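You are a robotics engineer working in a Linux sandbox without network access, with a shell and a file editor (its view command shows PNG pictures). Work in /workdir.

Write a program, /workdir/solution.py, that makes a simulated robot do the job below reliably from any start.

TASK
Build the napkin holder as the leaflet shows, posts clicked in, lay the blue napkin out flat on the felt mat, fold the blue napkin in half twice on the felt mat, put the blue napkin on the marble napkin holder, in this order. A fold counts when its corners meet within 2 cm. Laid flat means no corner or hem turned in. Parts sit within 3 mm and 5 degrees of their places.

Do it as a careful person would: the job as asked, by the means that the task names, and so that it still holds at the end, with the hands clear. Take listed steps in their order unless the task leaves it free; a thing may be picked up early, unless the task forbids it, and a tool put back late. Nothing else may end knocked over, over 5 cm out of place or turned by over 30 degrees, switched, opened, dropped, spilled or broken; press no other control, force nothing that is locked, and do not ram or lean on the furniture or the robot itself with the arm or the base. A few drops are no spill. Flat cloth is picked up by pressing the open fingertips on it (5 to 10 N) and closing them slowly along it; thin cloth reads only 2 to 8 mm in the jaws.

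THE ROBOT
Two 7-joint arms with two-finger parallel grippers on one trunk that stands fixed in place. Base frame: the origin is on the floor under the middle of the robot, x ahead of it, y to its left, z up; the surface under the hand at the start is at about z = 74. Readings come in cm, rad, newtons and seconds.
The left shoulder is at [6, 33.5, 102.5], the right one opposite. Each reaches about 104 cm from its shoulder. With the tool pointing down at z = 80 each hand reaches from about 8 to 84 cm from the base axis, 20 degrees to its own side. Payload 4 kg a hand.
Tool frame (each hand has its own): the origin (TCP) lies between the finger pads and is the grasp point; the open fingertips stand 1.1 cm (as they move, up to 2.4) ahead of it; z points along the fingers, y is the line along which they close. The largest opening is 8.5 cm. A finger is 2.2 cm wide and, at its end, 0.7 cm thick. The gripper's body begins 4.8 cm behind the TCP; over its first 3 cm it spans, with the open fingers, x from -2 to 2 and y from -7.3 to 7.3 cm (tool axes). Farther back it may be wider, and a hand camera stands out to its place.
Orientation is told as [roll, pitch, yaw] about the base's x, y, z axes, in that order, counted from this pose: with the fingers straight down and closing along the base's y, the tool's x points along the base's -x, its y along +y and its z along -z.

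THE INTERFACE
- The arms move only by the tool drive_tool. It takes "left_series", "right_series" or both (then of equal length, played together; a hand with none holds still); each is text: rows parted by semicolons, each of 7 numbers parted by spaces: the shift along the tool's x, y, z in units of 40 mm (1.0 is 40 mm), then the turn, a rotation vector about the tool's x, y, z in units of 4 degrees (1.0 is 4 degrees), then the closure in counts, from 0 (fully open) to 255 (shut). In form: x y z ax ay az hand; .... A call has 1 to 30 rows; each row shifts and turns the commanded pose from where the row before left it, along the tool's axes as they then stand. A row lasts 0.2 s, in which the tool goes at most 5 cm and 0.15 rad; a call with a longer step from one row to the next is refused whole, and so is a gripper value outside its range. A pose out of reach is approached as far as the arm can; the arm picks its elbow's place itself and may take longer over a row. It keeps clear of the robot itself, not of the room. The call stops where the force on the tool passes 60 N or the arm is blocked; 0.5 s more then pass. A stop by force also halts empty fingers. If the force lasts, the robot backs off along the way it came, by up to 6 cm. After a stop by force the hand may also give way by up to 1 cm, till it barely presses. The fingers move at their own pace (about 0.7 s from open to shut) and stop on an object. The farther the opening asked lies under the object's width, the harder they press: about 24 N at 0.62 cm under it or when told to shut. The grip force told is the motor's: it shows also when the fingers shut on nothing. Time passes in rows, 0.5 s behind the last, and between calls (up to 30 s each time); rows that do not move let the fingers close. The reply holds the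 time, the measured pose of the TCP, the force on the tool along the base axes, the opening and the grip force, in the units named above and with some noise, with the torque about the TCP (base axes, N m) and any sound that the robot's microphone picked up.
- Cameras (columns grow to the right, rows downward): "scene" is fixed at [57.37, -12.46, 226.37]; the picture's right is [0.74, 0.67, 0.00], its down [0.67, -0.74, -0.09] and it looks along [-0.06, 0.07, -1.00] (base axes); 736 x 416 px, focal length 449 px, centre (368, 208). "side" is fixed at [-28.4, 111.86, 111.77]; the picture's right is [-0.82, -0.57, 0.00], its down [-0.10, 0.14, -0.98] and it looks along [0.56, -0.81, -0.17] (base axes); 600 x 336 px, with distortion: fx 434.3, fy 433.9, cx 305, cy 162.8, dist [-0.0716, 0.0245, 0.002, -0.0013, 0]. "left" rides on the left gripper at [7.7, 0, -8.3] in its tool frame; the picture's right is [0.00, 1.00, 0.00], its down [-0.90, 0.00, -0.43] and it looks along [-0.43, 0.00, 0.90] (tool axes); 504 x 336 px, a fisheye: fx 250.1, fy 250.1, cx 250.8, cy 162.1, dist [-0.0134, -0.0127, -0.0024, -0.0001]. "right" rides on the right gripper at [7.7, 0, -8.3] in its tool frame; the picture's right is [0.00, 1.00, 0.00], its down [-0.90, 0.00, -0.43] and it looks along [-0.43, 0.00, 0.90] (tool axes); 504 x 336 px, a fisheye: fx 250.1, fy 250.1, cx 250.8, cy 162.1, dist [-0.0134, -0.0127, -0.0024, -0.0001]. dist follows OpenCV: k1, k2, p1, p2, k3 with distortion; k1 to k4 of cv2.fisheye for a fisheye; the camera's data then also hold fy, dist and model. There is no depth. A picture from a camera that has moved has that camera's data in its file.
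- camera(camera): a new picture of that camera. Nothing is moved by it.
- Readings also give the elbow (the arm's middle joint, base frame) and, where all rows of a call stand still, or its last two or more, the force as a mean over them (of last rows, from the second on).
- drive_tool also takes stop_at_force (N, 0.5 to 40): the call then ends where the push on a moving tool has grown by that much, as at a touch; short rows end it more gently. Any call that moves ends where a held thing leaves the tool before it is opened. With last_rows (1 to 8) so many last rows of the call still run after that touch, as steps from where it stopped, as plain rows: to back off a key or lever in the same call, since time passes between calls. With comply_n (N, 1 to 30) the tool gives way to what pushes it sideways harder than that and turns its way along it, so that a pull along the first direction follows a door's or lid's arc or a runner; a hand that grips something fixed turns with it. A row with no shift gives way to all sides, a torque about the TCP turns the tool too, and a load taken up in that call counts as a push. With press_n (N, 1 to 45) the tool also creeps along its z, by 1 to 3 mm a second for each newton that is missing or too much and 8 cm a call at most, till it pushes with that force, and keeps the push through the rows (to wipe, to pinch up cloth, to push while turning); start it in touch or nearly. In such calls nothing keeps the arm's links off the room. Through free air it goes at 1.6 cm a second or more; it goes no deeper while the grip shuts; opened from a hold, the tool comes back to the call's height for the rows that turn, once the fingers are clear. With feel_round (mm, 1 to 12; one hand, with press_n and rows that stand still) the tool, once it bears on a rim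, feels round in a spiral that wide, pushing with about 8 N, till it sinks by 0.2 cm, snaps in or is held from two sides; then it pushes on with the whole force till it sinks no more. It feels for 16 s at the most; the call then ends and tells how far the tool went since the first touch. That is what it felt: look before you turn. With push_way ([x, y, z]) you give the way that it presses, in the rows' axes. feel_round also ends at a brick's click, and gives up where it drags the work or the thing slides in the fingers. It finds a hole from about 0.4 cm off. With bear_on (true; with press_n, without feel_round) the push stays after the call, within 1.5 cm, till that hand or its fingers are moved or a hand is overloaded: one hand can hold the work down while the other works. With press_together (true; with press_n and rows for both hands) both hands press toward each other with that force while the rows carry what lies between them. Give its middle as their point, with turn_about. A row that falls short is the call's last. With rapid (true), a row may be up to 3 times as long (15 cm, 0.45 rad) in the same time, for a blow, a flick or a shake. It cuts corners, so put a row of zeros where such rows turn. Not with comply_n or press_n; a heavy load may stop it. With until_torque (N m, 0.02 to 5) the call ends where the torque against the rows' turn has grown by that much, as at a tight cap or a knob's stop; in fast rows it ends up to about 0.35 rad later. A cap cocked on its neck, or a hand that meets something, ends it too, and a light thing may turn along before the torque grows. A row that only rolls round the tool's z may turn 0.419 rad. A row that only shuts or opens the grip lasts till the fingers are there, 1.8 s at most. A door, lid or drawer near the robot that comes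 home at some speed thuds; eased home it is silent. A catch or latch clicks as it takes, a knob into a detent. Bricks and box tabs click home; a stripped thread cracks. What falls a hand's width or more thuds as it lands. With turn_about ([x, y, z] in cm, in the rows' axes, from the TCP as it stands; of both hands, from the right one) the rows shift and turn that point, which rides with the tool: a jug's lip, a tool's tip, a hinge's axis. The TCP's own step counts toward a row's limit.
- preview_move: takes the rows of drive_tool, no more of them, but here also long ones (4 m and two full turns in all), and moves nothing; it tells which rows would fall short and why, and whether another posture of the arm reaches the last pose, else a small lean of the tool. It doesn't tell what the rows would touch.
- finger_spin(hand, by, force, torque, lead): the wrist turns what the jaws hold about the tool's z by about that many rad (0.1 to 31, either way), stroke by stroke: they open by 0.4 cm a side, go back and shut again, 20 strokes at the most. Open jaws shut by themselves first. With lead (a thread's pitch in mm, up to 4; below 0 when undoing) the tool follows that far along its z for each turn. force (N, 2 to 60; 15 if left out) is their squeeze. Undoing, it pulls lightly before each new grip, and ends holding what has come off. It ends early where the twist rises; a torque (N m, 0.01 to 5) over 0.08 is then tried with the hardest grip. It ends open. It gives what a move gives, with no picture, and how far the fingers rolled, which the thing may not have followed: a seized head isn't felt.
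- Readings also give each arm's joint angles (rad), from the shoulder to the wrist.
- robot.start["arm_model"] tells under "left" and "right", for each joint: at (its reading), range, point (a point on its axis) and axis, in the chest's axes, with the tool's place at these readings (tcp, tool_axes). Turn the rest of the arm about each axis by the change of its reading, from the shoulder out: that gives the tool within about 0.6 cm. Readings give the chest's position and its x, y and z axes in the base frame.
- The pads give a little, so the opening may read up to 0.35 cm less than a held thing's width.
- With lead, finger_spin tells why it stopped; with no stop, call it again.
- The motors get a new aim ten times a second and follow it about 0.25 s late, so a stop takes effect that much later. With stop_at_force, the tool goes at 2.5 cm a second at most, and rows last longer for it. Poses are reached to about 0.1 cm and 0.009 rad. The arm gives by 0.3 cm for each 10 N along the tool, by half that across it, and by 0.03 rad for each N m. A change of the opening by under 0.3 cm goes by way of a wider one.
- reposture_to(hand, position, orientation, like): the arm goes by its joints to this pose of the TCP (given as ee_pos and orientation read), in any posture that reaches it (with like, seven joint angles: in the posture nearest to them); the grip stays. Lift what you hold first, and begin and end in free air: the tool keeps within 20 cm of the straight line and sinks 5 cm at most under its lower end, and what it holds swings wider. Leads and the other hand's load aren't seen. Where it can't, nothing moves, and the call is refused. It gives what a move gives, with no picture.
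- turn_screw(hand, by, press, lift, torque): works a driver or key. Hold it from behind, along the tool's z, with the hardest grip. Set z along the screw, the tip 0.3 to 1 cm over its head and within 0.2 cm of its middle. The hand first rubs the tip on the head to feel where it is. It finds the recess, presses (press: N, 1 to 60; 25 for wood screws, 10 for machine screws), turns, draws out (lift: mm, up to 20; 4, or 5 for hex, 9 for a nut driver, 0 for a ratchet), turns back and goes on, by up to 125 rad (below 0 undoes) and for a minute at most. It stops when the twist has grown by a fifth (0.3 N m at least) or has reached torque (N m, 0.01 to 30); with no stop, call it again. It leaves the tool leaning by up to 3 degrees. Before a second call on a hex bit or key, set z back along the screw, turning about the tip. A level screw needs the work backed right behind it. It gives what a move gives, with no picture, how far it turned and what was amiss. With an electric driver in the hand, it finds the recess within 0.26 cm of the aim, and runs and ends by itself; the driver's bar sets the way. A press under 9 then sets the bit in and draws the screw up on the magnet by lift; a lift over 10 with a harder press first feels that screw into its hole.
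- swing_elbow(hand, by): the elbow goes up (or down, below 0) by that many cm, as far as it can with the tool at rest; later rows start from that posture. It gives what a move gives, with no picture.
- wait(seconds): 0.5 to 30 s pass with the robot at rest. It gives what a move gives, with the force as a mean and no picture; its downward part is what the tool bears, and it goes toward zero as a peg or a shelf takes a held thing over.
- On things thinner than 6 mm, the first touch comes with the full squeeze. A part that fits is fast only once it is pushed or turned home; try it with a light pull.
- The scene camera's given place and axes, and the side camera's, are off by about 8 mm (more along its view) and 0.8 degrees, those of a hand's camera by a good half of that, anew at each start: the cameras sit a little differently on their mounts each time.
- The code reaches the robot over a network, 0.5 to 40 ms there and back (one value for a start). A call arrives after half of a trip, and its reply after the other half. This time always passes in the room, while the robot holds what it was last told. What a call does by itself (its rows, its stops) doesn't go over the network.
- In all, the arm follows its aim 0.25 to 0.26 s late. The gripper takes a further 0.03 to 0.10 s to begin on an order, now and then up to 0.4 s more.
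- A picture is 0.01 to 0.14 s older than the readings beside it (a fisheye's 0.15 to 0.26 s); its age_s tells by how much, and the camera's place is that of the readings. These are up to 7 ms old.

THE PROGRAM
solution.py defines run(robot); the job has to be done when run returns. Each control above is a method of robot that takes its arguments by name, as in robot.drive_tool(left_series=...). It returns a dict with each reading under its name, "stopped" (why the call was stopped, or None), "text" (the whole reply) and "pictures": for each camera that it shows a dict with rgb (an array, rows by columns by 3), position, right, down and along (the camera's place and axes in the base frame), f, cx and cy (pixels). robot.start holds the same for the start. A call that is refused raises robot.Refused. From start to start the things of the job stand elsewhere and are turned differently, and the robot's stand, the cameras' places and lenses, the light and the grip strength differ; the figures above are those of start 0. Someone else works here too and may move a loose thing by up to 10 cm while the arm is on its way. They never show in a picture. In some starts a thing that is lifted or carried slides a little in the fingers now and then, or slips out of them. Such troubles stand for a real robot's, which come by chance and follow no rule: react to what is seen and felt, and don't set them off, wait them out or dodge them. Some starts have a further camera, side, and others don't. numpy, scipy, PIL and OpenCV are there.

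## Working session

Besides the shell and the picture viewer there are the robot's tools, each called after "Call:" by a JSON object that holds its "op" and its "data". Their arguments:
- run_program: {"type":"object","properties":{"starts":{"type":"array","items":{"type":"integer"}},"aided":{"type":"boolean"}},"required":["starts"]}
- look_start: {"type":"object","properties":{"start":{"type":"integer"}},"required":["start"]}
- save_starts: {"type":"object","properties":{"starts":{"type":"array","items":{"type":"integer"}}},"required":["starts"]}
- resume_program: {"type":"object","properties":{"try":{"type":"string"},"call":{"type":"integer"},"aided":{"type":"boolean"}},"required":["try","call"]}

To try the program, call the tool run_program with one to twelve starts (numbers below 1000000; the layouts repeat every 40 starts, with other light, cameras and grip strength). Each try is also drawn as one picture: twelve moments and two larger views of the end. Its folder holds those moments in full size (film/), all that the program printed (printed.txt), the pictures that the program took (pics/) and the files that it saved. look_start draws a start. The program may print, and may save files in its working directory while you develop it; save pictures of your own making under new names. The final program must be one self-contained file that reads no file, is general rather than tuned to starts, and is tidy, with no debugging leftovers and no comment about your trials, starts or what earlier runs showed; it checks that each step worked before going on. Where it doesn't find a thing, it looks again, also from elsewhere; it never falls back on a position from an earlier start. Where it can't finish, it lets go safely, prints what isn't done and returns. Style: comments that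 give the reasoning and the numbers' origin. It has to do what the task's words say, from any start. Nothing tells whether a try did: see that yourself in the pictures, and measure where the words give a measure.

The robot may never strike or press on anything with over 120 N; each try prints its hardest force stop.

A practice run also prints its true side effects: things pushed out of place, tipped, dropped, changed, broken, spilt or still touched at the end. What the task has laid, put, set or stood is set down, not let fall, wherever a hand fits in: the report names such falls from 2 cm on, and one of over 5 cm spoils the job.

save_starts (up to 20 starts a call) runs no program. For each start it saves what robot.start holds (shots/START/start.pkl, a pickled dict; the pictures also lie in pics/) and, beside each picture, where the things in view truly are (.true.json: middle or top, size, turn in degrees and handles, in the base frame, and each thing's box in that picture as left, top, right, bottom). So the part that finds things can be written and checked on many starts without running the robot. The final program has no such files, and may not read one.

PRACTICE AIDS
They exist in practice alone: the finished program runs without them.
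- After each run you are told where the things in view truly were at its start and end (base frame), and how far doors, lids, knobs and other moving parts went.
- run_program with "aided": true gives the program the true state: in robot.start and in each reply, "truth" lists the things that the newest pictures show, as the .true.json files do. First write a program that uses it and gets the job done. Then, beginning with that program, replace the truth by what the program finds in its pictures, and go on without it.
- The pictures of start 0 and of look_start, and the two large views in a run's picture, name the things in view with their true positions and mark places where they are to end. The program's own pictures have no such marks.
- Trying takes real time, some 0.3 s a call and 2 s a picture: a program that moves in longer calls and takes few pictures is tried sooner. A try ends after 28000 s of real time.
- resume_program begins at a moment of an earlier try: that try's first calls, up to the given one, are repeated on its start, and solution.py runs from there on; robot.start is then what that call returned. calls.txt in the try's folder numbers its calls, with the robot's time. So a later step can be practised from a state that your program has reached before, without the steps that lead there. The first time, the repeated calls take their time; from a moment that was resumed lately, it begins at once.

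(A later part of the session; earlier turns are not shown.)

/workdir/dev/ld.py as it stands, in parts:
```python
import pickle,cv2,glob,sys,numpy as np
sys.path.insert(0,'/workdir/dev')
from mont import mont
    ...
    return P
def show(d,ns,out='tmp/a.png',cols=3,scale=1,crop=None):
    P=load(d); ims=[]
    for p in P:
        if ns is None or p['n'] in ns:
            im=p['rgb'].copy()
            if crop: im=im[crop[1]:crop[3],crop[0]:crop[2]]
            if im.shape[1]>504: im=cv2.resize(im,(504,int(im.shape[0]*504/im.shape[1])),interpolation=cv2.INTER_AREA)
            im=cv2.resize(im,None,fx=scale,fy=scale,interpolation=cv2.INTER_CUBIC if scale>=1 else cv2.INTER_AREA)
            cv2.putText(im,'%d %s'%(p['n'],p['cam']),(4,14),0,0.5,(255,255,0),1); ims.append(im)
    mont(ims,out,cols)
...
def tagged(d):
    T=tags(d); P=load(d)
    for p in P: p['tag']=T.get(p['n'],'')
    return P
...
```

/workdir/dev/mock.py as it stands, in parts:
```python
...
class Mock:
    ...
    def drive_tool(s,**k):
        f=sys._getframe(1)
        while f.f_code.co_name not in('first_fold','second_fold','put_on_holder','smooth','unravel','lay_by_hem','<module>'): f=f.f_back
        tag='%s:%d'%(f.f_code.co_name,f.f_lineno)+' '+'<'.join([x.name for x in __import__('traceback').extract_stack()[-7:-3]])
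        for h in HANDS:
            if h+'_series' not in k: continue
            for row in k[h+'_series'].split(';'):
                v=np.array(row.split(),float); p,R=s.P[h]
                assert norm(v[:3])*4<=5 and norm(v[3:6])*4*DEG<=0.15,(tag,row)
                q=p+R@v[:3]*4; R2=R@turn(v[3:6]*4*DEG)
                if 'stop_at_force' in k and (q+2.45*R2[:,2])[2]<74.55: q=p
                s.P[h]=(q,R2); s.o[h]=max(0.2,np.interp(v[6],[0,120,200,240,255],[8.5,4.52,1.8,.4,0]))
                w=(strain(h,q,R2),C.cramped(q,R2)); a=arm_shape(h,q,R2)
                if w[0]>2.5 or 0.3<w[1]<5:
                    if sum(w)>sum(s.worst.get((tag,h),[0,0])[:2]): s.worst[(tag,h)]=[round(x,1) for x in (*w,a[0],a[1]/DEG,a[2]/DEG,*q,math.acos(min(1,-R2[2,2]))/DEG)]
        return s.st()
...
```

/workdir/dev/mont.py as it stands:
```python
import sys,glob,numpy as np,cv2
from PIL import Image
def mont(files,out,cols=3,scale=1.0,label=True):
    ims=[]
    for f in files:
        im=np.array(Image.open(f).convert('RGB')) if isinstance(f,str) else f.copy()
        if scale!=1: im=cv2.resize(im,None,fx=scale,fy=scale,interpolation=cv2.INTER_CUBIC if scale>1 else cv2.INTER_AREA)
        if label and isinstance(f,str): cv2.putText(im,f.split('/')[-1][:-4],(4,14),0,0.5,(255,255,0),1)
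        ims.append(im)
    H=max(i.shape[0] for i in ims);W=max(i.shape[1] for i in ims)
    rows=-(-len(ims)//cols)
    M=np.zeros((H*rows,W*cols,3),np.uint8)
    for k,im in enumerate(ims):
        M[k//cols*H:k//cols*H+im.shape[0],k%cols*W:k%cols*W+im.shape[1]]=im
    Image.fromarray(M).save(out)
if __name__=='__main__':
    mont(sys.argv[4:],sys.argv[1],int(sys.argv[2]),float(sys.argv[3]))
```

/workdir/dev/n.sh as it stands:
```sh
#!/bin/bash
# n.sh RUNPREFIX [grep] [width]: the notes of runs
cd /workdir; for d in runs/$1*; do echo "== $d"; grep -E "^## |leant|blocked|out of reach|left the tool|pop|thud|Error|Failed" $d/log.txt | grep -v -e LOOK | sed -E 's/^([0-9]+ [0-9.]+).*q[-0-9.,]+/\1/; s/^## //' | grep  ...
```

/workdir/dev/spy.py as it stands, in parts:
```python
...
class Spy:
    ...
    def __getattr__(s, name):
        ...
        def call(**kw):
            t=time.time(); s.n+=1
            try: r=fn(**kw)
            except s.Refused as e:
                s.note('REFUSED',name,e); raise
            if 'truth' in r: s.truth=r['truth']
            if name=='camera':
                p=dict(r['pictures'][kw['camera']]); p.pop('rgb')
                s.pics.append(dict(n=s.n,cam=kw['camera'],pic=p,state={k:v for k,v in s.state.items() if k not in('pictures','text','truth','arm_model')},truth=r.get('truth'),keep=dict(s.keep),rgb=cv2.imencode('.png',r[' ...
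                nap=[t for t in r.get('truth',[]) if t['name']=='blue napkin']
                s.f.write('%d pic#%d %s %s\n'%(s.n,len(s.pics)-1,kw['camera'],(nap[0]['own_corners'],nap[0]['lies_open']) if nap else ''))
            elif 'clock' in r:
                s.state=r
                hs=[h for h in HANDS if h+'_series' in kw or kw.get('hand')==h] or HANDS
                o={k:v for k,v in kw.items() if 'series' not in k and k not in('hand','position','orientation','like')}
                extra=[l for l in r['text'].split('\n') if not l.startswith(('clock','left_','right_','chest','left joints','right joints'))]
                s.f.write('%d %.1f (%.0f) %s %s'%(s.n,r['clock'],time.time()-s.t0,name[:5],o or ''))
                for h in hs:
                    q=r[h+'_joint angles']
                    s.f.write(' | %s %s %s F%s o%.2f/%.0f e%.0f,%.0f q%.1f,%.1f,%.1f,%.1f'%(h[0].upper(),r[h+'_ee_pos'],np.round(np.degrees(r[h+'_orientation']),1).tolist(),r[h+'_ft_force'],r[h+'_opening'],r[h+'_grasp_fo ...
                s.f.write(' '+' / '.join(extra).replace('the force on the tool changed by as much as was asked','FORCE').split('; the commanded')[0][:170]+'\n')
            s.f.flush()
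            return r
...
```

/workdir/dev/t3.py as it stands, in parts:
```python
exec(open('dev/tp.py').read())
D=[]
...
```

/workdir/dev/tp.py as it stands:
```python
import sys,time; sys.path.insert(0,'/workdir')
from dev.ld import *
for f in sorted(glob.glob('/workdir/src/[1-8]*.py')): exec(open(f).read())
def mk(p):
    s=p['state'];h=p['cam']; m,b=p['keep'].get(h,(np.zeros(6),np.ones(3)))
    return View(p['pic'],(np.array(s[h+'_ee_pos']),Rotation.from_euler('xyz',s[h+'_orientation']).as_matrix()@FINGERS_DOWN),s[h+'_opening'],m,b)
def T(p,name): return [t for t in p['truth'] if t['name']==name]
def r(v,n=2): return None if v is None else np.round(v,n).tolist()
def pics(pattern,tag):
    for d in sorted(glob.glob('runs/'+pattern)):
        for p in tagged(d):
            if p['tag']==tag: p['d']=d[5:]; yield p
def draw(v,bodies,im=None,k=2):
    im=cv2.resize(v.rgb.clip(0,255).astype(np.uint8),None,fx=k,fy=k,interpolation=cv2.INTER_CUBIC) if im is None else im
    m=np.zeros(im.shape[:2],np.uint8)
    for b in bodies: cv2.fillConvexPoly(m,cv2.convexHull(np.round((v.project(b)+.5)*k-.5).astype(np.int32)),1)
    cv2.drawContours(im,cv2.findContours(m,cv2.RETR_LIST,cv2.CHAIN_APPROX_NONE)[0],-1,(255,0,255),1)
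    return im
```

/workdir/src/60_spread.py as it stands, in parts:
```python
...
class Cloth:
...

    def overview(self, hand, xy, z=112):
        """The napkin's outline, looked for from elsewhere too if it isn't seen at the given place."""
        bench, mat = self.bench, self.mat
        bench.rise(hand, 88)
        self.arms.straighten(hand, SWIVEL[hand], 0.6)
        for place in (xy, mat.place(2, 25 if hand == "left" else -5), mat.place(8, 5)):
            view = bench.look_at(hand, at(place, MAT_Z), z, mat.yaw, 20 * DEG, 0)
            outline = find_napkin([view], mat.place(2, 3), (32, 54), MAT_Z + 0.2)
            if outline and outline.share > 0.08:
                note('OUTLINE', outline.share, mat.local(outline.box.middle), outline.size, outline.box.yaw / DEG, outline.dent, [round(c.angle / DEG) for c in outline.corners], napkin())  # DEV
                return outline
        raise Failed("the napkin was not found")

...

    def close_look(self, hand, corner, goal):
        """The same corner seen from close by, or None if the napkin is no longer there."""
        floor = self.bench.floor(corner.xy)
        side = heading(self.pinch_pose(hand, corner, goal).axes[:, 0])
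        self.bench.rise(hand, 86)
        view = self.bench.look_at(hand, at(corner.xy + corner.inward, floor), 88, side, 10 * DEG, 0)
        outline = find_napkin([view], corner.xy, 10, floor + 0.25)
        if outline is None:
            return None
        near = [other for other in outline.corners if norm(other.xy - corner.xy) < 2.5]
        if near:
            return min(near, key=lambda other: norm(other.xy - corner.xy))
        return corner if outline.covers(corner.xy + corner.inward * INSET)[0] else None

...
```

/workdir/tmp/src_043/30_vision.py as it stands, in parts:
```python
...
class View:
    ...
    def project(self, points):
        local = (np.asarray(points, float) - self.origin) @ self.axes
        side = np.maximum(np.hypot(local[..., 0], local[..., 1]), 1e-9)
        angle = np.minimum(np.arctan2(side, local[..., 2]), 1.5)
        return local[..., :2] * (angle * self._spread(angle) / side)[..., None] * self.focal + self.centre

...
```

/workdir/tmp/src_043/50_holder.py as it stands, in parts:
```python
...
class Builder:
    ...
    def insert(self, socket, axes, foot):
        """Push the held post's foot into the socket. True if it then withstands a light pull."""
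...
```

Call:
{"op": "run_program", "data": {"starts": [0,1,3,5,7,9,11,12,17,21], "aided": true}}

```text
start 0: the program ran to its end; ended at 783 s after 478 calls; force stops 0; side effects: none; picture: runs/045_start0/film.png
truly, at the start (base frame, cm): brass rail middle [53.5, -14.9, 75.0], turned -4.0 degrees; brass rail middle [48.0, -5.3, 75.0], turned 11.0 degrees; brass post middle [70.0, -22.7, 78.3], turned 89.0 degrees; brass post middle [69.9, -28.2, 78.3], turned 89.0 degrees; brass post middle [69.8, -33.7, 78.3], turned 89.0 degrees; brass post middle [69.7, -39.2, 78.3], turned 89.0 degrees; blue napkin middle [52.0, 38.9, 76.4], its own corners [[44.2, 41.0, 74.7], [50.4, 28.2, 74.6], [50.4, 40.1, 80.2], [48.5, 51.8, 74.1]], 20% lying open; felt mat top [52.8, 2.0, 74.5], turned -90.0 degrees; marble napkin holder top [48.5, -35.0, 75.5], turned -90.0 degrees; napkin holder middle [48.5, -35.0, 75.4], turned -90.0 degrees; post block middle [69.9, -30.9, 74.8], turned -1.0 degrees; napkin holder leaflet middle [84.1, -31.0, 87.3], turned -90.0 degrees
truly, at the end (base frame, cm): brass rail middle [48.5, -46.7, 82.3], turned 0.0 degrees; brass rail middle [48.4, -23.3, 82.3], turned 0.0 degrees; brass post middle [36.8, -46.7, 79.5], turned 46.0 degrees; brass post middle [36.8, -23.3, 79.5], turned 23.0 degrees; brass post middle [60.2, -23.3, 79.5], turned 89.0 degrees; brass post middle [60.2, -46.7, 79.5], turned 90.0 degrees; blue napkin middle [57.0, 5.2, 75.1], its own corners [[46.5, 13.1, 74.6], [40.9, -5.3, 76.1], [72.0, -13.5, 75.7], [71.1, 17.3, 74.6]], 67% lying open; felt mat top [52.8, 2.0, 74.5], turned -90.0 degrees; marble napkin holder top [48.5, -35.0, 75.5], turned -90.0 degrees; napkin holder middle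 [48.5, -35.0, 75.4], turned -90.0 degrees
Traceback (most recent call last):
  File "solution.py", line 1767, in run
    try: main(s)
         ~~~~^^^
  File "solution.py", line 1796, in main
    o=Spreader(b).spread(); note('FLAT',robot.n)
  File "solution.py", line 1460, in spread
    raise Failed("the napkin does not lie flat")
<run_path>.Failed: the napkin does not lie flat

start 1: the program ran to its end; ended at 452 s after 370 calls; force stops 0; side effects: none; picture: runs/045_start1/film.png
truly, at the start (base frame, cm): brass rail middle [63.0, -22.7, 75.0], turned -171.0 degrees; brass rail middle [56.7, -2.1, 75.0], turned -150.0 degrees; brass post middle [78.1, -34.2, 78.3], turned 89.0 degrees; brass post middle [78.0, -39.7, 78.3], turned 89.0 degrees; brass post middle [77.9, -45.2, 78.3], turned 89.0 degrees; brass post middle [77.9, -50.7, 78.3], turned 89.0 degrees; blue napkin middle [71.1, 32.0, 75.9], its own corners [[64.8, 30.7, 74.3], [72.5, 20.6, 74.2], [68.6, 38.1, 77.1], [67.8, 43.5, 74.1]], 19% lying open; felt mat top [62.8, -3.0, 74.5], turned -90.0 degrees; marble napkin holder top [58.5, -40.0, 75.5], turned -90.0 degrees; napkin holder middle [58.5, -40.0, 75.4], turned -90.0 degrees; post block middle [78.0, -42.4, 74.8], turned -1.0 degrees; napkin holder leaflet middle [92.9, -33.1, 87.3], turned -93.0 degrees
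truly, at the end (base frame, cm): brass rail middle [57.5, -47.5, 80.0], turned -159.0 degrees; brass rail middle [59.7, -2.8, 75.0], turned -178.0 degrees; brass post middle [46.8, -51.7, 79.5], turned 24.0 degrees; brass post middle [46.8, -28.3, 79.5], turned 24.0 degrees; brass post middle [70.2, -28.3, 79.5], turned 89.0 degrees; brass post middle [70.2, -51.7, 79.5], turned 89.0 degrees; blue napkin middle [71.1, 32.0, 75.9], its own corners [[64.8, 30.7, 74.3], [72.5, 20.6, 74.2], [68.6, 38.1, 77.1], [67.8, 43.5, 74.1]], 19% lying open; felt mat top [62.8, -3.0, 74.5], turned -90.0 degrees; marble napkin holder top [58.5, -40.0, 75.5], turned -90.0 degrees; napkin holder middle [58.5, -40.0, 75.4], turned -90.0 degrees; napkin holder leaflet middle [92.9, -33.1, 87.3], turned -93.0 degrees
Traceback (most recent call last):
  File "solution.py", line 1767, in run
    try: main(s)
         ~~~~^^^
  File "solution.py", line 1794, in main
    b=Bench(robot); b.get_ready(); b.survey(); Builder(b).build(); note('BUILT',robot.n)
                                               ~~~~~~~~~~~~~~~~^^
  File "solution.py", line 956, in build
    raise Failed("a rail is not on its posts")
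<run_path>.Failed: a rail is not on its posts

start 3: the program ran to its end; ended at 645 s after 438 calls; force stops 0; side effects: none; picture: runs/045_start3/film.png
truly, at the start (base frame, cm): brass rail middle [42.4, 4.8, 75.0], turned 21.0 degrees; brass rail middle [46.8, -6.3, 75.0], turned 9.0 degrees; brass post middle [65.0, -24.4, 78.3], turned 93.0 degrees; brass post middle [65.2, -29.9, 78.3], turned 93.0 degrees; brass post middle [65.4, -35.4, 78.3], turned 93.0 degrees; brass post middle [65.7, -40.9, 78.3], turned 93.0 degrees; blue napkin middle [44.2, 38.3, 76.4], its own corners [[38.2, 38.1, 74.5], [45.7, 27.9, 74.2], [41.2, 33.4, 80.0], [39.7, 52.3, 74.1]], 17% lying open; felt mat top [47.8, 2.0, 74.5], turned -90.0 degrees; marble napkin holder top [43.5, -35.0, 75.5], turned -90.0 degrees; napkin holder middle [43.5, -35.0, 75.4], turned -90.0 degrees; post block middle [65.3, -32.6, 74.8], turned 3.0 degrees; napkin holder leaflet middle [79.1, -31.0, 87.3], turned -90.0 degrees
truly, at the end (base frame, cm): brass rail middle [43.4, -23.3, 82.3], turned 0.0 degrees; brass rail middle [43.6, -46.7, 82.3], turned 0.0 degrees; brass post middle [31.8, -46.7, 79.5], turned 27.0 degrees; brass post middle [31.8, -23.3, 79.5], turned 28.0 degrees; brass post middle [55.2, -23.3, 79.5], turned 93.0 degrees; brass post middle [55.2, -46.7, 79.5], turned 93.0 degrees; blue napkin middle [46.1, 2.8, 74.6], its own corners [[28.5, 22.0, 74.9], [65.0, 20.6, 74.6], [63.6, -16.1, 74.6], [26.9, -14.4, 74.6]], 100% lying open; felt mat top [47.8, 2.0, 74.5], turned -90.0 degrees; marble napkin holder top [43.5, -35.0, 75.5], turned -90.0 degrees; napkin holder middle [43.5, -35.0, 75.4], turned -90.0 degrees
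Traceback (most recent call last):
  File "solution.py", line 1767, in run
    try: main(s)
         ~~~~^^^
  File "solution.py", line 1796, in main
    o=Spreader(b).spread(); note('FLAT',robot.n)
  File "solution.py", line 1460, in spread
    raise Failed("the napkin does not lie flat")
<run_path>.Failed: the napkin does not lie flat

start 5: the program ran to its end; ended at 996 s after 572 calls; force stops 0; side effects: none; picture: runs/045_start5/film.png
truly, at the start (base frame, cm): brass rail middle [61.6, -20.2, 75.0], turned -177.0 degrees; brass rail middle [52.9, -9.0, 75.0], turned -162.0 degrees; brass post middle [73.8, -30.2, 78.3], turned 95.0 degrees; brass post middle [74.3, -35.6, 78.3], turned 95.0 degrees; brass post middle [74.8, -41.1, 78.3], turned 95.0 degrees; brass post middle [75.3, -46.6, 78.3], turned 95.0 degrees; blue napkin middle [63.8, 32.1, 75.9], its own corners [[57.1, 30.5, 74.1], [67.6, 22.1, 74.1], [60.9, 41.1, 76.5], [55.1, 42.0, 74.1]], 19% lying open; felt mat top [57.8, -3.0, 74.5], turned -90.0 degrees; marble napkin holder top [53.5, -40.0, 75.5], turned -90.0 degrees; napkin holder middle [53.5, -40.0, 75.4], turned -90.0 degrees; post block middle [74.6, -38.4, 74.8], turned 5.0 degrees
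truly, at the end (base frame, cm): brass rail middle [53.6, -51.7, 82.3], turned -180.0 degrees; brass rail middle [53.5, -28.3, 82.3], turned -180.0 degrees; brass post middle [41.8, -51.7, 79.5], turned 30.0 degrees; brass post middle [41.8, -28.3, 79.5], turned 29.0 degrees; brass post middle [65.2, -28.3, 79.5], turned 95.0 degrees; brass post middle [65.2, -51.7, 79.5], turned 95.0 degrees; blue napkin middle [58.6, -3.2, 74.8], its own corners [[41.9, -18.7, 74.6], [76.0, -20.0, 75.1], [76.5, 13.0, 75.6], [42.1, 13.5, 75.8]], 89% lying open; felt mat top [57.8, -3.0, 74.5], turned -90.0 degrees; marble napkin holder top [53.5, -40.0, 75.5], turned -90.0 degrees; napkin holder middle [53.5, -40.0, 75.4], turned -90.0 degrees
Traceback (most recent call last):
  File "solution.py", line 1767, in run
    try: main(s)
         ~~~~^^^
  File "solution.py", line 1796, in main
    o=Spreader(b).spread(); note('FLAT',robot.n)
  File "solution.py", line 1460, in spread
    raise Failed("the napkin does not lie flat")
<run_path>.Failed: the napkin does not lie flat

start 7: the program ran to its end; ended at 903 s after 535 calls; force stops 0; side effects: none; picture: runs/045_start7/film.png
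truly, at the start (base frame, cm): brass rail middle [52.3, -26.9, 75.0], turned -178.0 degrees; brass rail middle [62.4, -19.3, 75.0], turned 175.0 degrees; brass post middle [71.0, -38.6, 78.3], turned 93.0 degrees; brass post middle [71.2, -44.1, 78.3], turned 93.0 degrees; brass post middle [71.5, -49.6, 78.3], turned 93.0 degrees; brass post middle [71.7, -55.1, 78.3], turned 93.0 degrees; blue napkin middle [54.4, 21.0, 76.2], its own corners [[47.3, 24.0, 74.1], [53.2, 10.8, 74.1], [52.0, 20.9, 79.4], [53.6, 32.8, 74.1]], 17% lying open; felt mat top [57.8, -13.0, 74.5], turned -90.0 degrees; marble napkin holder top [53.5, -50.0, 75.5], turned -90.0 degrees; napkin holder middle [53.5, -50.0, 75.4], turned -90.0 degrees
truly, at the end (base frame, cm): brass rail middle [53.5, -61.8, 82.3], turned 180.0 degrees; brass rail middle [53.5, -38.3, 82.3], turned 180.0 degrees; brass post middle [41.8, -61.7, 79.5], turned 27.0 degrees; brass post middle [41.8, -38.3, 79.5], turned 27.0 degrees; brass post middle [65.2, -38.3, 79.5], turned 92.0 degrees; brass post middle [65.2, -61.7, 79.5], turned 93.0 degrees; blue napkin middle [60.9, -12.2, 76.6], its own corners [[55.6, -1.5, 74.6], [62.4, -9.3, 75.8], [61.5, -13.3, 74.6], [57.0, -5.8, 74.6]], 16% lying open; felt mat top [57.8, -13.0, 74.5], turned -90.0 degrees; marble napkin holder top [53.5, -50.0, 75.5], turned -90.0 degrees; napkin holder middle [53.5, -50.0, 75.4], turned -90.0 degrees
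Traceback (most recent call last):
  File "solution.py", line 1767, in run
    try: main(s)
         ~~~~^^^
  File "solution.py", line 1796, in main
    o=Spreader(b).spread(); note('FLAT',robot.n)
  File "solution.py", line 1460, in spread
    raise Failed("the napkin does not lie flat")
<run_path>.Failed: the napkin does not lie flat

start 9: the program ran to its end; ended at 1035 s after 626 calls; force stops 0; side effects: none; picture: runs/045_start9/film.png
truly, at the start (base frame, cm): brass rail middle [48.5, -28.2, 75.0], turned -3.0 degrees; brass rail middle [46.5, -16.7, 75.0], turned 146.0 degrees; brass post middle [67.6, -37.7, 78.3], turned 93.0 degrees; brass post middle [67.9, -43.2, 78.3], turned 93.0 degrees; brass post middle [68.2, -48.7, 78.3], turned 93.0 degrees; brass post middle [68.5, -54.2, 78.3], turned 93.0 degrees; blue napkin middle [53.1, 22.3, 76.4], its own corners [[45.7, 23.0, 74.2], [51.2, 11.6, 74.1], [48.1, 22.0, 78.6], [52.6, 36.0, 74.1]], 18% lying open; felt mat top [52.8, -13.0, 74.5], turned -90.0 degrees; marble napkin holder top [48.5, -50.0, 75.5], turned -90.0 degrees; napkin holder middle [48.5, -50.0, 75.4], turned -90.0 degrees
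truly, at the end (base frame, cm): brass rail middle [48.5, -61.6, 82.3], turned 0.0 degrees; brass rail middle [48.5, -38.3, 82.3], turned 180.0 degrees; brass post middle [36.8, -61.6, 79.5], turned -105.0 degrees; brass post middle [36.8, -38.2, 79.5], turned 15.0 degrees; brass post middle [60.2, -38.3, 79.5], turned 93.0 degrees; brass post middle [60.2, -61.7, 79.5], turned 93.0 degrees; blue napkin middle [57.2, -14.8, 74.8], its own corners [[44.4, -35.7, 74.3], [64.7, -28.1, 75.1], [68.2, 4.6, 77.1], [40.2, -0.7, 76.8]], 79% lying open; felt mat top [52.8, -13.0, 74.5], turned -90.0 degrees; marble napkin holder top [48.5, -50.0, 75.5], turned -90.0 degrees; napkin holder middle [48.5, -50.0, 75.4], turned -90.0 degrees
Traceback (most recent call last):
  File "solution.py", line 1767, in run
    try: main(s)
         ~~~~^^^
  File "solution.py", line 1796, in main
    o=Spreader(b).spread(); note('FLAT',robot.n)
  File "solution.py", line 1460, in spread
    raise Failed("the napkin does not lie flat")
<run_path>.Failed: the napkin does not lie flat

start 11: the program ran to its end; ended at 1013 s after 570 calls; force stops 0; side effects: none; picture: runs/045_start11/film.png
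truly, at the start (base frame, cm): brass rail middle [52.9, -19.6, 75.0], turned 170.0 degrees; brass rail middle [43.1, -8.2, 75.0], turned -3.0 degrees; brass post middle [63.6, -31.8, 78.3], turned 94.0 degrees; brass post middle [63.9, -37.3, 78.3], turned 94.0 degrees; brass post middle [64.3, -42.8, 78.3], turned 94.0 degrees; brass post middle [64.6, -48.3, 78.3], turned 94.0 degrees; blue napkin middle [45.9, 32.5, 76.0], its own corners [[37.5, 36.5, 74.1], [42.4, 22.9, 74.2], [52.5, 40.4, 74.9], [44.2, 45.0, 74.1]], 20% lying open; felt mat top [47.8, -3.0, 74.5], turned -90.0 degrees; marble napkin holder top [43.5, -40.0, 75.5], turned -90.0 degrees; napkin holder middle [43.5, -40.0, 75.4], turned -90.0 degrees; post block middle [64.1, -40.0, 74.8], turned 4.0 degrees; napkin holder leaflet middle [80.3, -36.1, 87.3], turned -90.0 degrees
truly, at the end (base frame, cm): brass rail middle [43.6, -51.7, 82.3], turned -180.0 degrees; brass rail middle [43.6, -28.3, 82.3], turned 0.0 degrees; brass post middle [31.8, -51.7, 79.5], turned 29.0 degrees; brass post middle [31.8, -28.3, 79.5], turned 17.0 degrees; brass post middle [55.2, -28.3, 79.5], turned 93.0 degrees; brass post middle [55.2, -51.7, 79.5], turned 93.0 degrees; blue napkin middle [44.7, 5.1, 75.8], its own corners [[49.6, 1.2, 77.9], [45.3, -7.6, 74.6], [45.8, 22.1, 74.5], [46.3, -2.7, 75.1]], 27% lying open; felt mat top [47.8, -3.0, 74.5], turned -90.0 degrees; marble napkin holder top [43.5, -40.0, 75.5], turned -90.0 degrees; napkin holder middle [43.5, -40.0, 75.4], turned -90.0 degrees
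Traceback (most recent call last):
  File "solution.py", line 1767, in run
    try: main(s)
         ~~~~^^^
  File "solution.py", line 1796, in main
    o=Spreader(b).spread(); note('FLAT',robot.n)
  File "solution.py", line 1460, in spread
    raise Failed("the napkin does not lie flat")
<run_path>.Failed: the napkin does not lie flat

start 12: the program ran to its end; ended at 335 s after 258 calls; force stops 0; side effects: nh post4 on the floor; picture: runs/045_start12/film.png
truly, at the start (base frame, cm): brass rail middle [67.1, -19.4, 75.0], turned -1.0 degrees; brass rail middle [63.9, -8.0, 75.0], turned -8.0 degrees; brass post middle [76.7, -32.1, 78.3], turned 95.0 degrees; brass post middle [77.2, -37.6, 78.3], turned 95.0 degrees; brass post middle [77.7, -43.1, 78.3], turned 95.0 degrees; brass post middle [78.1, -48.5, 78.3], turned 95.0 degrees; blue napkin middle [67.6, 29.9, 75.9], its own corners [[59.8, 29.9, 74.3], [66.8, 19.0, 74.2], [68.4, 38.5, 76.7], [65.8, 42.3, 74.1]], 20% lying open; felt mat top [62.8, -8.0, 74.5], turned -90.0 degrees; marble napkin holder top [58.5, -45.0, 75.5], turned -90.0 degrees; napkin holder middle [58.5, -45.0, 75.4], turned -90.0 degrees
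truly, at the end (base frame, cm): brass rail middle [67.1, -19.4, 75.0], turned -1.0 degrees; brass rail middle [63.9, -8.0, 75.0], turned -8.0 degrees; brass post middle [46.8, -56.7, 79.5], turned 74.0 degrees; brass post middle [46.8, -33.3, 79.5], turned 30.0 degrees; brass post middle [70.2, -33.3, 79.5], turned 85.0 degrees; brass post middle [88.1, -61.6, 0.7], turned 89.0 degrees; blue napkin middle [67.6, 29.9, 75.9], its own corners [[59.8, 29.9, 74.3], [66.8, 19.0, 74.2], [68.4, 38.5, 76.7], [65.8, 42.3, 74.1]], 20% lying open; felt mat top [62.8, -8.0, 74.5], turned -90.0 degrees; marble napkin holder top [58.5, -45.0, 75.5], turned -90.0 degrees; napkin holder middle [58.5, -45.0, 75.4], turned -90.0 degrees; post block middle [77.5, -40.2, 74.8], turned 5.0 degrees; brass band middle [61.0, 64.0, 74.6], turned -90.0 degrees
Traceback (most recent call last):
  File "solution.py", line 1767, in run
    try: main(s)
         ~~~~^^^
  File "solution.py", line 1794, in main
    b=Bench(robot); b.get_ready(); b.survey(); Builder(b).build(); note('BUILT',robot.n)
                                               ~~~~~~~~~~~~~~~~^^
  File "solution.py", line 950, in build
    raise Failed("a post is not clicked in")
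<run_path>.Failed: a post is not clicked in

start 17: the program ran to its end; ended at 739 s after 442 calls; force stops 0; side effects: none; picture: runs/045_start17/film.png
truly, at the start (base frame, cm): brass rail middle [59.5, -26.3, 75.0], turned 4.0 degrees; brass rail middle [59.3, -10.6, 75.0], turned 57.0 degrees; brass post middle [75.8, -41.8, 78.3], turned 100.0 degrees; brass post middle [76.8, -47.3, 78.3], turned 100.0 degrees; brass post middle [77.7, -52.7, 78.3], turned 100.0 degrees; brass post middle [78.6, -58.1, 78.3], turned 100.0 degrees; blue napkin middle [69.3, 23.6, 76.4], its own corners [[63.0, 25.0, 74.1], [69.6, 13.1, 74.3], [65.1, 26.5, 78.8], [68.6, 37.8, 74.1]], 17% lying open; felt mat top [62.8, -13.0, 74.5], turned -90.0 degrees; marble napkin holder top [58.5, -50.0, 75.5], turned -90.0 degrees; napkin holder middle [58.5, -50.0, 75.4], turned -90.0 degrees
truly, at the end (base frame, cm): brass rail middle [58.5, -61.7, 82.3], turned 0.0 degrees; brass rail middle [58.6, -38.3, 82.3], turned 0.0 degrees; brass post middle [46.8, -61.7, 79.5], turned 35.0 degrees; brass post middle [46.8, -38.3, 79.5], turned 35.0 degrees; brass post middle [70.2, -38.3, 79.5], turned 101.0 degrees; brass post middle [70.2, -61.7, 79.5], turned 100.0 degrees; blue napkin middle [65.2, -13.3, 75.0], its own corners [[80.1, -26.6, 75.3], [52.1, -29.3, 74.6], [47.2, 3.7, 75.3], [77.7, 2.4, 74.6]], 78% lying open; felt mat top [62.8, -13.0, 74.5], turned -90.0 degrees; marble napkin holder top [58.5, -50.0, 75.5], turned -90.0 degrees; napkin holder middle [58.5, -50.0, 75.4], turned -90.0 degrees
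Traceback (most recent call last):
  File "solution.py", line 1767, in run
    try: main(s)
         ~~~~^^^
  File "solution.py", line 1796, in main
    o=Spreader(b).spread(); note('FLAT',robot.n)
  File "solution.py", line 1460, in spread
    raise Failed("the napkin does not lie flat")
<run_path>.Failed: the napkin does not lie flat

start 21: the program ran to its end; ended at 833 s after 528 calls; force stops 0; side effects: none; picture: runs/045_start21/film.png
truly, at the start (base frame, cm): brass rail middle [52.8, -30.9, 75.0], turned 5.0 degrees; brass rail middle [56.4, -22.2, 75.0], turned 170.0 degrees; brass post middle [68.1, -39.4, 78.3], turned 88.0 degrees; brass post middle [67.9, -44.9, 78.3], turned 88.0 degrees; brass post middle [67.7, -50.4, 78.3], turned 88.0 degrees; brass post middle [67.6, -55.9, 78.3], turned 88.0 degrees; blue napkin middle [59.1, 21.4, 76.0], its own corners [[51.4, 22.0, 74.8], [59.8, 10.2, 74.1], [64.8, 18.3, 75.5], [55.4, 34.1, 74.2]], 20% lying open; felt mat top [52.8, -13.0, 74.5], turned -90.0 degrees; marble napkin holder top [48.5, -50.0, 75.5], turned -90.0 degrees; napkin holder middle [48.5, -50.0, 75.4], turned -90.0 degrees; post block middle [67.8, -47.6, 74.8], turned -2.0 degrees; napkin holder leaflet middle [83.5, -44.1, 87.3], turned -90.0 degrees
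truly, at the end (base frame, cm): brass rail middle [48.5, -35.7, 80.3], turned -1.0 degrees; brass rail middle [50.5, -59.2, 82.3], turned 180.0 degrees; brass post middle [38.8, -59.2, 79.5], turned 23.0 degrees; brass post middle [38.8, -35.8, 79.5], turned 23.0 degrees; brass post middle [62.2, -35.8, 79.5], turned 88.0 degrees; brass post middle [62.2, -59.2, 79.5], turned 88.0 degrees; blue napkin middle [57.0, -14.7, 74.8], its own corners [[68.7, 4.6, 77.1], [38.1, -0.6, 76.1], [45.5, -34.5, 77.3], [67.5, -29.1, 74.7]], 79% lying open; felt mat top [52.8, -13.0, 74.5], turned -90.0 degrees; marble napkin holder top [50.5, -47.5, 75.5], turned -90.0 degrees; napkin holder middle [50.5, -47.5, 75.4], turned -90.0 degrees
Traceback (most recent call last):
  File "solution.py", line 1767, in run
    try: main(s)
         ~~~~^^^
  File "solution.py", line 1796, in main
    o=Spreader(b).spread(); note('FLAT',robot.n)
  File "solution.py", line 1460, in spread
    raise Failed("the napkin does not lie flat")
<run_path>.Failed: the napkin does not lie flat
```

```bash
cd /workdir; dev/n.sh 045 "^(BUILT|FLAT |DONE|FOLD|SHUT|PUT|END|REFUSED|.*Error|.*Failed|.*leant|.*blocked|.*left the tool|.*out of reach)" 130 | awk '/^==/{printf "\n"} {printf "%s; ", $0}' | cut -c1-900
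```

```text
== runs/045_start0; BUILT 267; DONE True 347; DONE True 373; DONE True 398; DONE True 422; DONE True 446; DONE True 470;     raise Failed("the napkin does not lie flat"); <run_path>.Failed: the napkin does not lie flat; 
== runs/045_start1; 158 189.1 stopped in row 1 (right hand): the held thing left the tool; 206 246.7 stopped in row 4 (right hand): the held thing left the tool;     raise Failed("a rail is not on its posts"); <run_path>.Failed: a rail is not on its posts; 
== runs/045_start11; BUILT 206; 248 332.7 stopped in row 8 (right hand): the held thing left the tool; DONE False 248; 268 368.0 stopped in row 3 (left hand): the held thing left the tool; DONE False 268; DONE False 317; 391 625.9 stopped in row 25 (left hand): the held thing left the tool; DONE False 391; DONE False 466; 558 989.3 stopped in row 12 (left hand): the held thing left the tool; DONE False 558;     raise Failed("the napkin does not lie flat"); <run_path>.Failed: the napkin does not lie flat; 
== runs/045_start12; 43 59.8 stopped in row 9 (right hand): the held thing left the tool; 66 89.1 stopped in row 19 (right hand): the held thing left the tool; 193 243.2 heard: thud / stopped in row 3 (right hand): the held thing left the tool;     raise Failed("a post is not clicked in"); <run_path>.Failed: a post is not clicked in; 
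== runs/045_start17; BUILT 196; DONE False 239; DONE True 313; DONE True 338; 362 580.7 stopped in row 3 (right hand): the held thing left the tool; DONE True 373; 396 639.1 stopped in row 3 (left hand): the held thing left the tool; DONE True 407; 410 673.2 right hand out of reach, approached as far as the arm can: row 2 (row 2: the arm would meet the other arm; short by 2.5 ; REFUSED reposture_to it found no way there; nothing moved; 412 674.2 right hand out of reach, approached as far as the arm can: row 1; DONE True 433;     raise Failed("the napkin does not lie flat"); <run_path>.Failed: the napkin does not lie flat; 
== runs/045_start21; 178 213.9 stopped in row 9 (right hand): the held thing left the tool; BUILT 264; 305 391.1 stopped in row 3 (right hand): the held thing left the tool; DONE True 333; 356 493.9 stopped in row 3 (left hand): the held thing left the tool; 357 494.9 left hand out of reach, approached as far as the arm can: row 2 (row 2: the arm would meet the other arm; short by 0.6 c; 361 498.1 left hand out of reach, approached as far as the arm can: row 2 (row 2: the arm would meet the other arm; short by 0.9 c; 362 498.8 left hand out of reach, approached as far as the arm can: row 1 (row 1: the arm would meet the other arm; short by 3.4 c; 363 499.5 left hand out of reach, approached as far as the arm can: row 1 (row 1: the arm would meet the other arm; short by 1.8 c; 371 512.3 left hand out of reach, approached as far as the arm can: row 2 (row 2: the arm would meet the other ar
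== runs/045_start3; BUILT 209; 257 337.7 stopped in row 4 (left hand): the held thing left the tool; DONE False 257; DONE True 309; 384 566.8 stopped in row 3 (right hand): the held thing left the tool; 394 583.6 stopped in row 3 (right hand): the held thing left the tool; DONE False 404;     raise Failed("the napkin does not lie flat"); <run_path>.Failed: the napkin does not lie flat; 
== runs/045_start5; BUILT 204; DONE True 274; 298 433.2 stopped in row 22 (left hand): the held thing left the tool; DONE False 298; 351 543.8 stopped in row 23 (left hand): the held thing left the tool; DONE False 351; 444 740.2 stopped in row 25 (left hand): the held thing left the tool; DONE False 444; 505 864.1 stopped in row 9 (left hand): the held thing left the tool; DONE False 505; DONE True 563;     raise Failed("the napkin does not lie flat"); <run_path>.Failed: the napkin does not lie flat; 
== runs/045_start7; BUILT 202; DONE True 293; DONE False 326; 397 635.7 stopped in row 15 (left hand): the held thing left the tool; DONE False 397; 445 732.3 stopped in row 3 (left hand): the held thing left the tool; DONE True 466; DONE True 491; 524 876.9 stopped in row 21 (left hand): the held thing left the tool; DONE False 524;     raise Failed("the napkin does not lie flat"); <run_path>.Failed: the napkin does not lie flat; 
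== runs/045_start9; 44 62.9 stopped in row 7 (right hand): the held thing left the tool; 64 85.8 stopped in row 2 (right hand): the held thing left the tool; BUILT 278; 323 422.2 stopped in row 8 (left hand): the held thing left the tool; DONE False 323; 357 476.7 stopped in row 11 (left hand): the held thing left the tool; DONE False 357; 405 578.0 stopped in row 11 (right hand): the held thing left the tool; DONE False 405; 481 730.6 stopped in row 6 (right hand): the held thing left the tool; DONE False 481; DONE True 593; DONE True 618;     raise Failed("the napkin does not lie flat"); <run_path>.Failed: the napkin does not lie flat; 
```

```bash
cd /workdir && cat > dev/ov.py <<'E'
import sys; sys.path.insert(0,'/workdir/dev')
from ld import *
run=sys.argv[1]; ims=[]; N=int(sys.argv[3]) if len(sys.argv)>3 else 9
for s in sys.argv[2].split(','):
    P=[p for p in tagged('runs/%s_start%s'%(run,s)) if p['tag'] in('overview','put_on_holder')]
    for p in P:
        im=cv2.resize(p['rgb'][:265,40:440],None,fx=.54,fy=.54,interpolation=cv2.INTER_AREA); cv2.putText(im,'%s:%d'%(s,p['n']),(4,14),0,0.45,(255,255,0),1); ims.append(im)
    while len(ims)%N: ims.append(ims[-1]*0)
mont(ims,'tmp/a.png',N)
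E
python dev/ov.py 045 0,3,17,21,7
```

```text
(no output)
```

View /workdir/tmp/a.png

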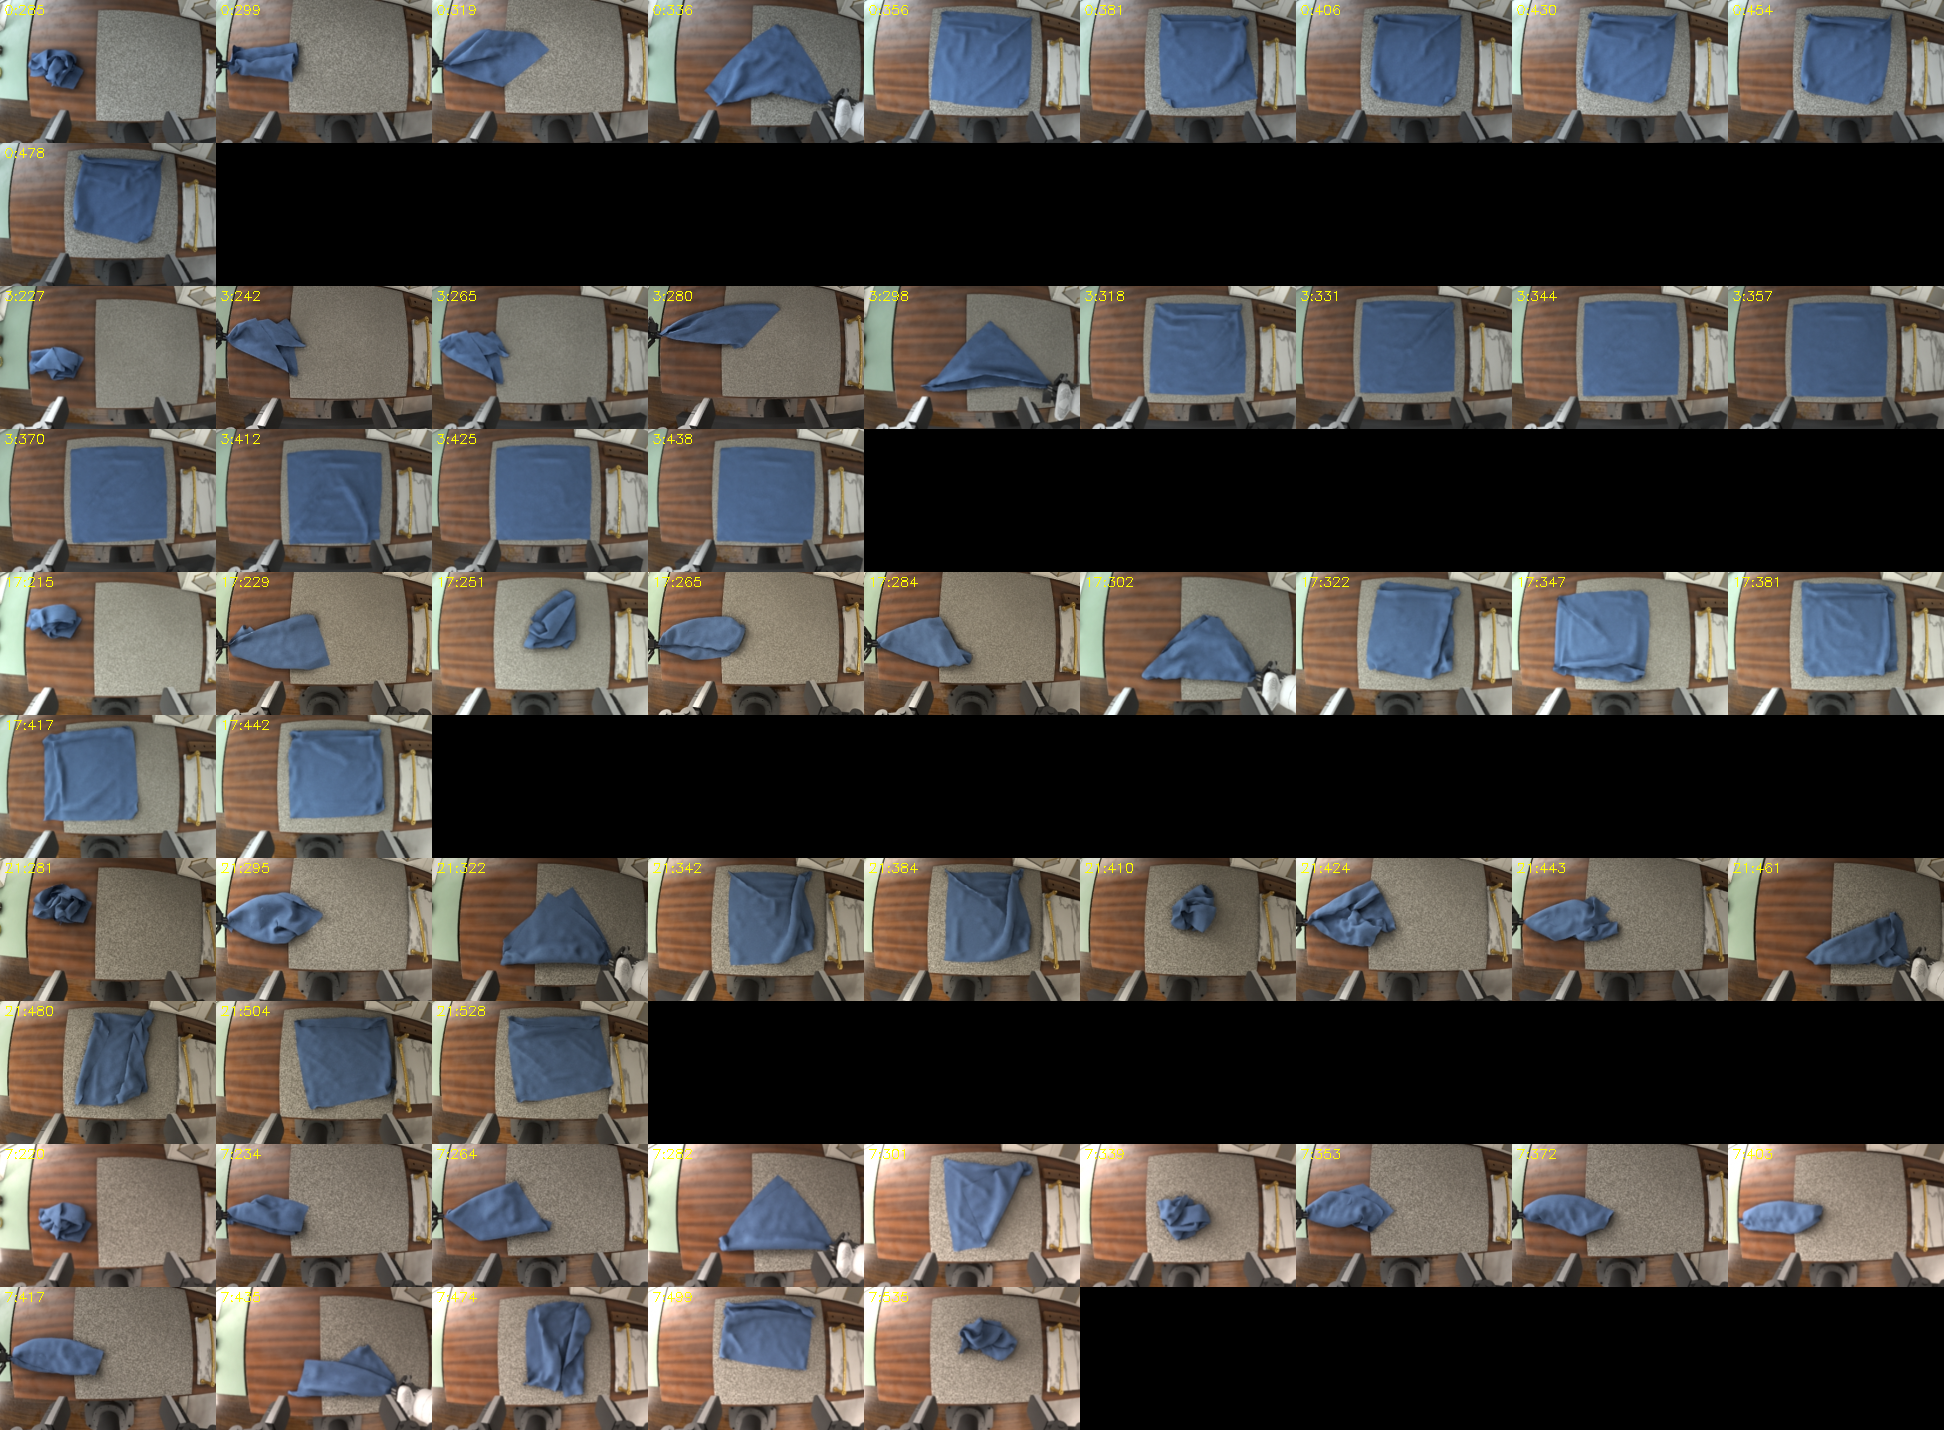

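```bash
cd /workdir && dev/n.sh 045_start3 "FLAT|OUTLINE" 110 | tail -14; dev/n.sh 045_start0 "FLAT|OUTLINE|CORNER|PINCHED|LAY|SINGLE" 200 | sed -n 10,32p; python - <<'E'
exec(open('dev/tp.py').read())
ims=[]
for s,lo,hi,k in ((0,330,440,8),(17,295,425,4)):
  P=[p for p in tagged('runs/045_start%d'%s) if p['tag'] in('close_look',) and lo<p['n']<hi][:k]
  for p in P:
    v=mk(p); im=p['rgb'].copy()
    for c in T(p,'blue napkin')[0]['own_corners']:
        q=v.project(np.array(c)); cv2.circle(im,(int(q[0]),int(q[1])),3,(255,0,0),1)
    im=cv2.resize(im[10:210,130:370],None,fx=1.3,fy=1.3,interpolation=cv2.INTER_CUBIC); cv2.putText(im,'%d:%d %s'%(s,p['n'],p['cam']),(4,14),0,0.45,(255,255,0),1); ims.append(im)
mont(ims,'tmp/a.png',6)
E
```

```text
OUTLINE 0.36 [2.51, 26.93] [15.62, 50.07] 2.60 3.31 [126, 80, 38] T[[50.2, 54.0, 78.9], [56.4, 31.3, 74.1], [5
OUTLINE 0.41 [-1.84, 14.32] [23.34, 46.56] 0.79 21.22 [71, 101, 55] T[[36.1, 40.7, 75.1], [58.1, 15.4, 74.6], 
OUTLINE 0.90 [-0.18, 0.97] [35.3, 36.3] -0.29 1.08 [94, 74, 88, 93] T[[30.6, 21.4, 74.6], [65.5, 19.5, 74.7], 
FLAT? 0.90 48.34 1.08 True
OUTLINE 0.94 [0.6, 0.65] [35.87, 36.53] -0.32 0.73 [96, 77, 94, 98] T[[30.5, 21.2, 74.6], [66.8, 20.3, 74.6], 
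OUTLINE 0.97 [-0.6, 0.93] [36.42, 36.7] 0.28 1.12 [92, 87, 97, 91] T[[28.8, 21.3, 74.6], [65.4, 20.8, 74.6], [
FLAT? 0.97 49.30 1.12 True
OUTLINE 0.97 [-0.45, 0.75] [36.3, 36.6] -0.00 1.69 [125, 85, 95, 122] T[[29.0, 21.4, 74.6], [65.6, 21.0, 74.6]
OUTLINE 0.96 [-1.42, 0.93] [36.45, 36.67] 1.90 1.19 [87, 85, 97, 96] T[[27.5, 20.6, 74.8], [64.1, 21.4, 74.6],
FLAT? 0.96 49.36 1.19 True
OUTLINE 0.91 [-2.55, 0.9] [35.58, 36.6] 0.49 2.88 [109, 85, 93, 97, 87] T[[27.0, 20.3, 74.7], [62.7, 21.4, 74.
FLAT? 0.91 47.16 2.88 False
OUTLINE 0.97 [-0.66, 0.71] [36.44, 36.61] 0.64 1.63 [118, 91, 96, 117] T[[28.5, 21.0, 74.8], [65.2, 21.2, 74.6
OUTLINE 0.97 [-1.68, 1.05] [36.38, 36.76] -2.16 2.95 [94, 93, 97, 87, 113] T[[28.5, 22.0, 74.9], [65.0, 20.6, 
OUTLINE 0.43 [-0.88, 28.9] [19.48, 42.53] -12.50 9.38 [94, 88, 134] T[[52.2, 53.3, 74.1], [49.1, 33.1, 74.1], [53.0, 8.3, 74.7], [53.1, 25.6, 74.2]] 0.44
SINGLE 38.90 93.69 off[0.4, 16.9] off[3.0, 17.9]
CORNER right ([53.0, 8.4], 89, 91) off[0.1, 17.2]
PINCHED {'r': 0.2}
OUTLINE 0.50 [-9.11, 15.93] [32.66, 35.05] 38.66 3.43 [84, 126, 92, 123] T[[43.5, 40.1, 74.7], [55.8, 20.4, 74.6], [41.3, -7.2, 75.6], [65.0, 14.2, 74.6]] 0.52
CORNER left ([66.0, 15.0], -178, 123) off[1.3, 11.5]
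PINCHED {'l': 0.37}
LAY 0 29.69 31.19
OUTLINE 0.91 [0.23, 2.08] [35.65, 36.34] -2.82 1.94 [77, 93, 96] T[[37.7, 22.9, 74.8], [38.3, -10.0, 75.7], [71.0, -15.4, 75.5], [70.9, 19.2, 74.6]] 0.92
FLAT? 0.91 46.13 1.94 False
CORNER left ([37.7, 22.8], -51, 93) off[0.1, 32.8]
CORNER right ([71.5, 18.5], -142, 96) off[0.9, 33.9]
PINCHED {'l': 0.22, 'r': 0.19}
LAY 0 28.92 30.42
OUTLINE 0.85 [0.23, -2.03] [35.75, 36.38] 3.37 2.57 [86, 72, 85] T[[70.4, 18.4, 75.8], [38.4, 13.5, 75.7], [38.6, -19.5, 75.2], [69.9, -15.6, 74.6]] 0.87
FLAT? 0.85 44.93 2.57 False
CORNER left ([69.7, -15.3], 125, 74) off[0.3, 31.4]
CORNER right ([38.7, -19.5], 59, 87) off[0.1, 31.5]
PINCHED {'l': 0.25, 'r': 0.21}
LAY 0 27.52 29.02
OUTLINE 0.77 [0.35, 1.02] [35.39, 33.25] -0.38 3.63 [133, 82, 74] T[[46.4, 16.0, 74.6], [39.5, -7.8, 75.2], [71.0, -15.0, 75.2], [69.4, 19.0, 75.0]] 0.78
FLAT? 0.77 42.48 3.63 True
CORNER left ([68.4, 19.1], -104, 70) off[1.0, 22.2]
```

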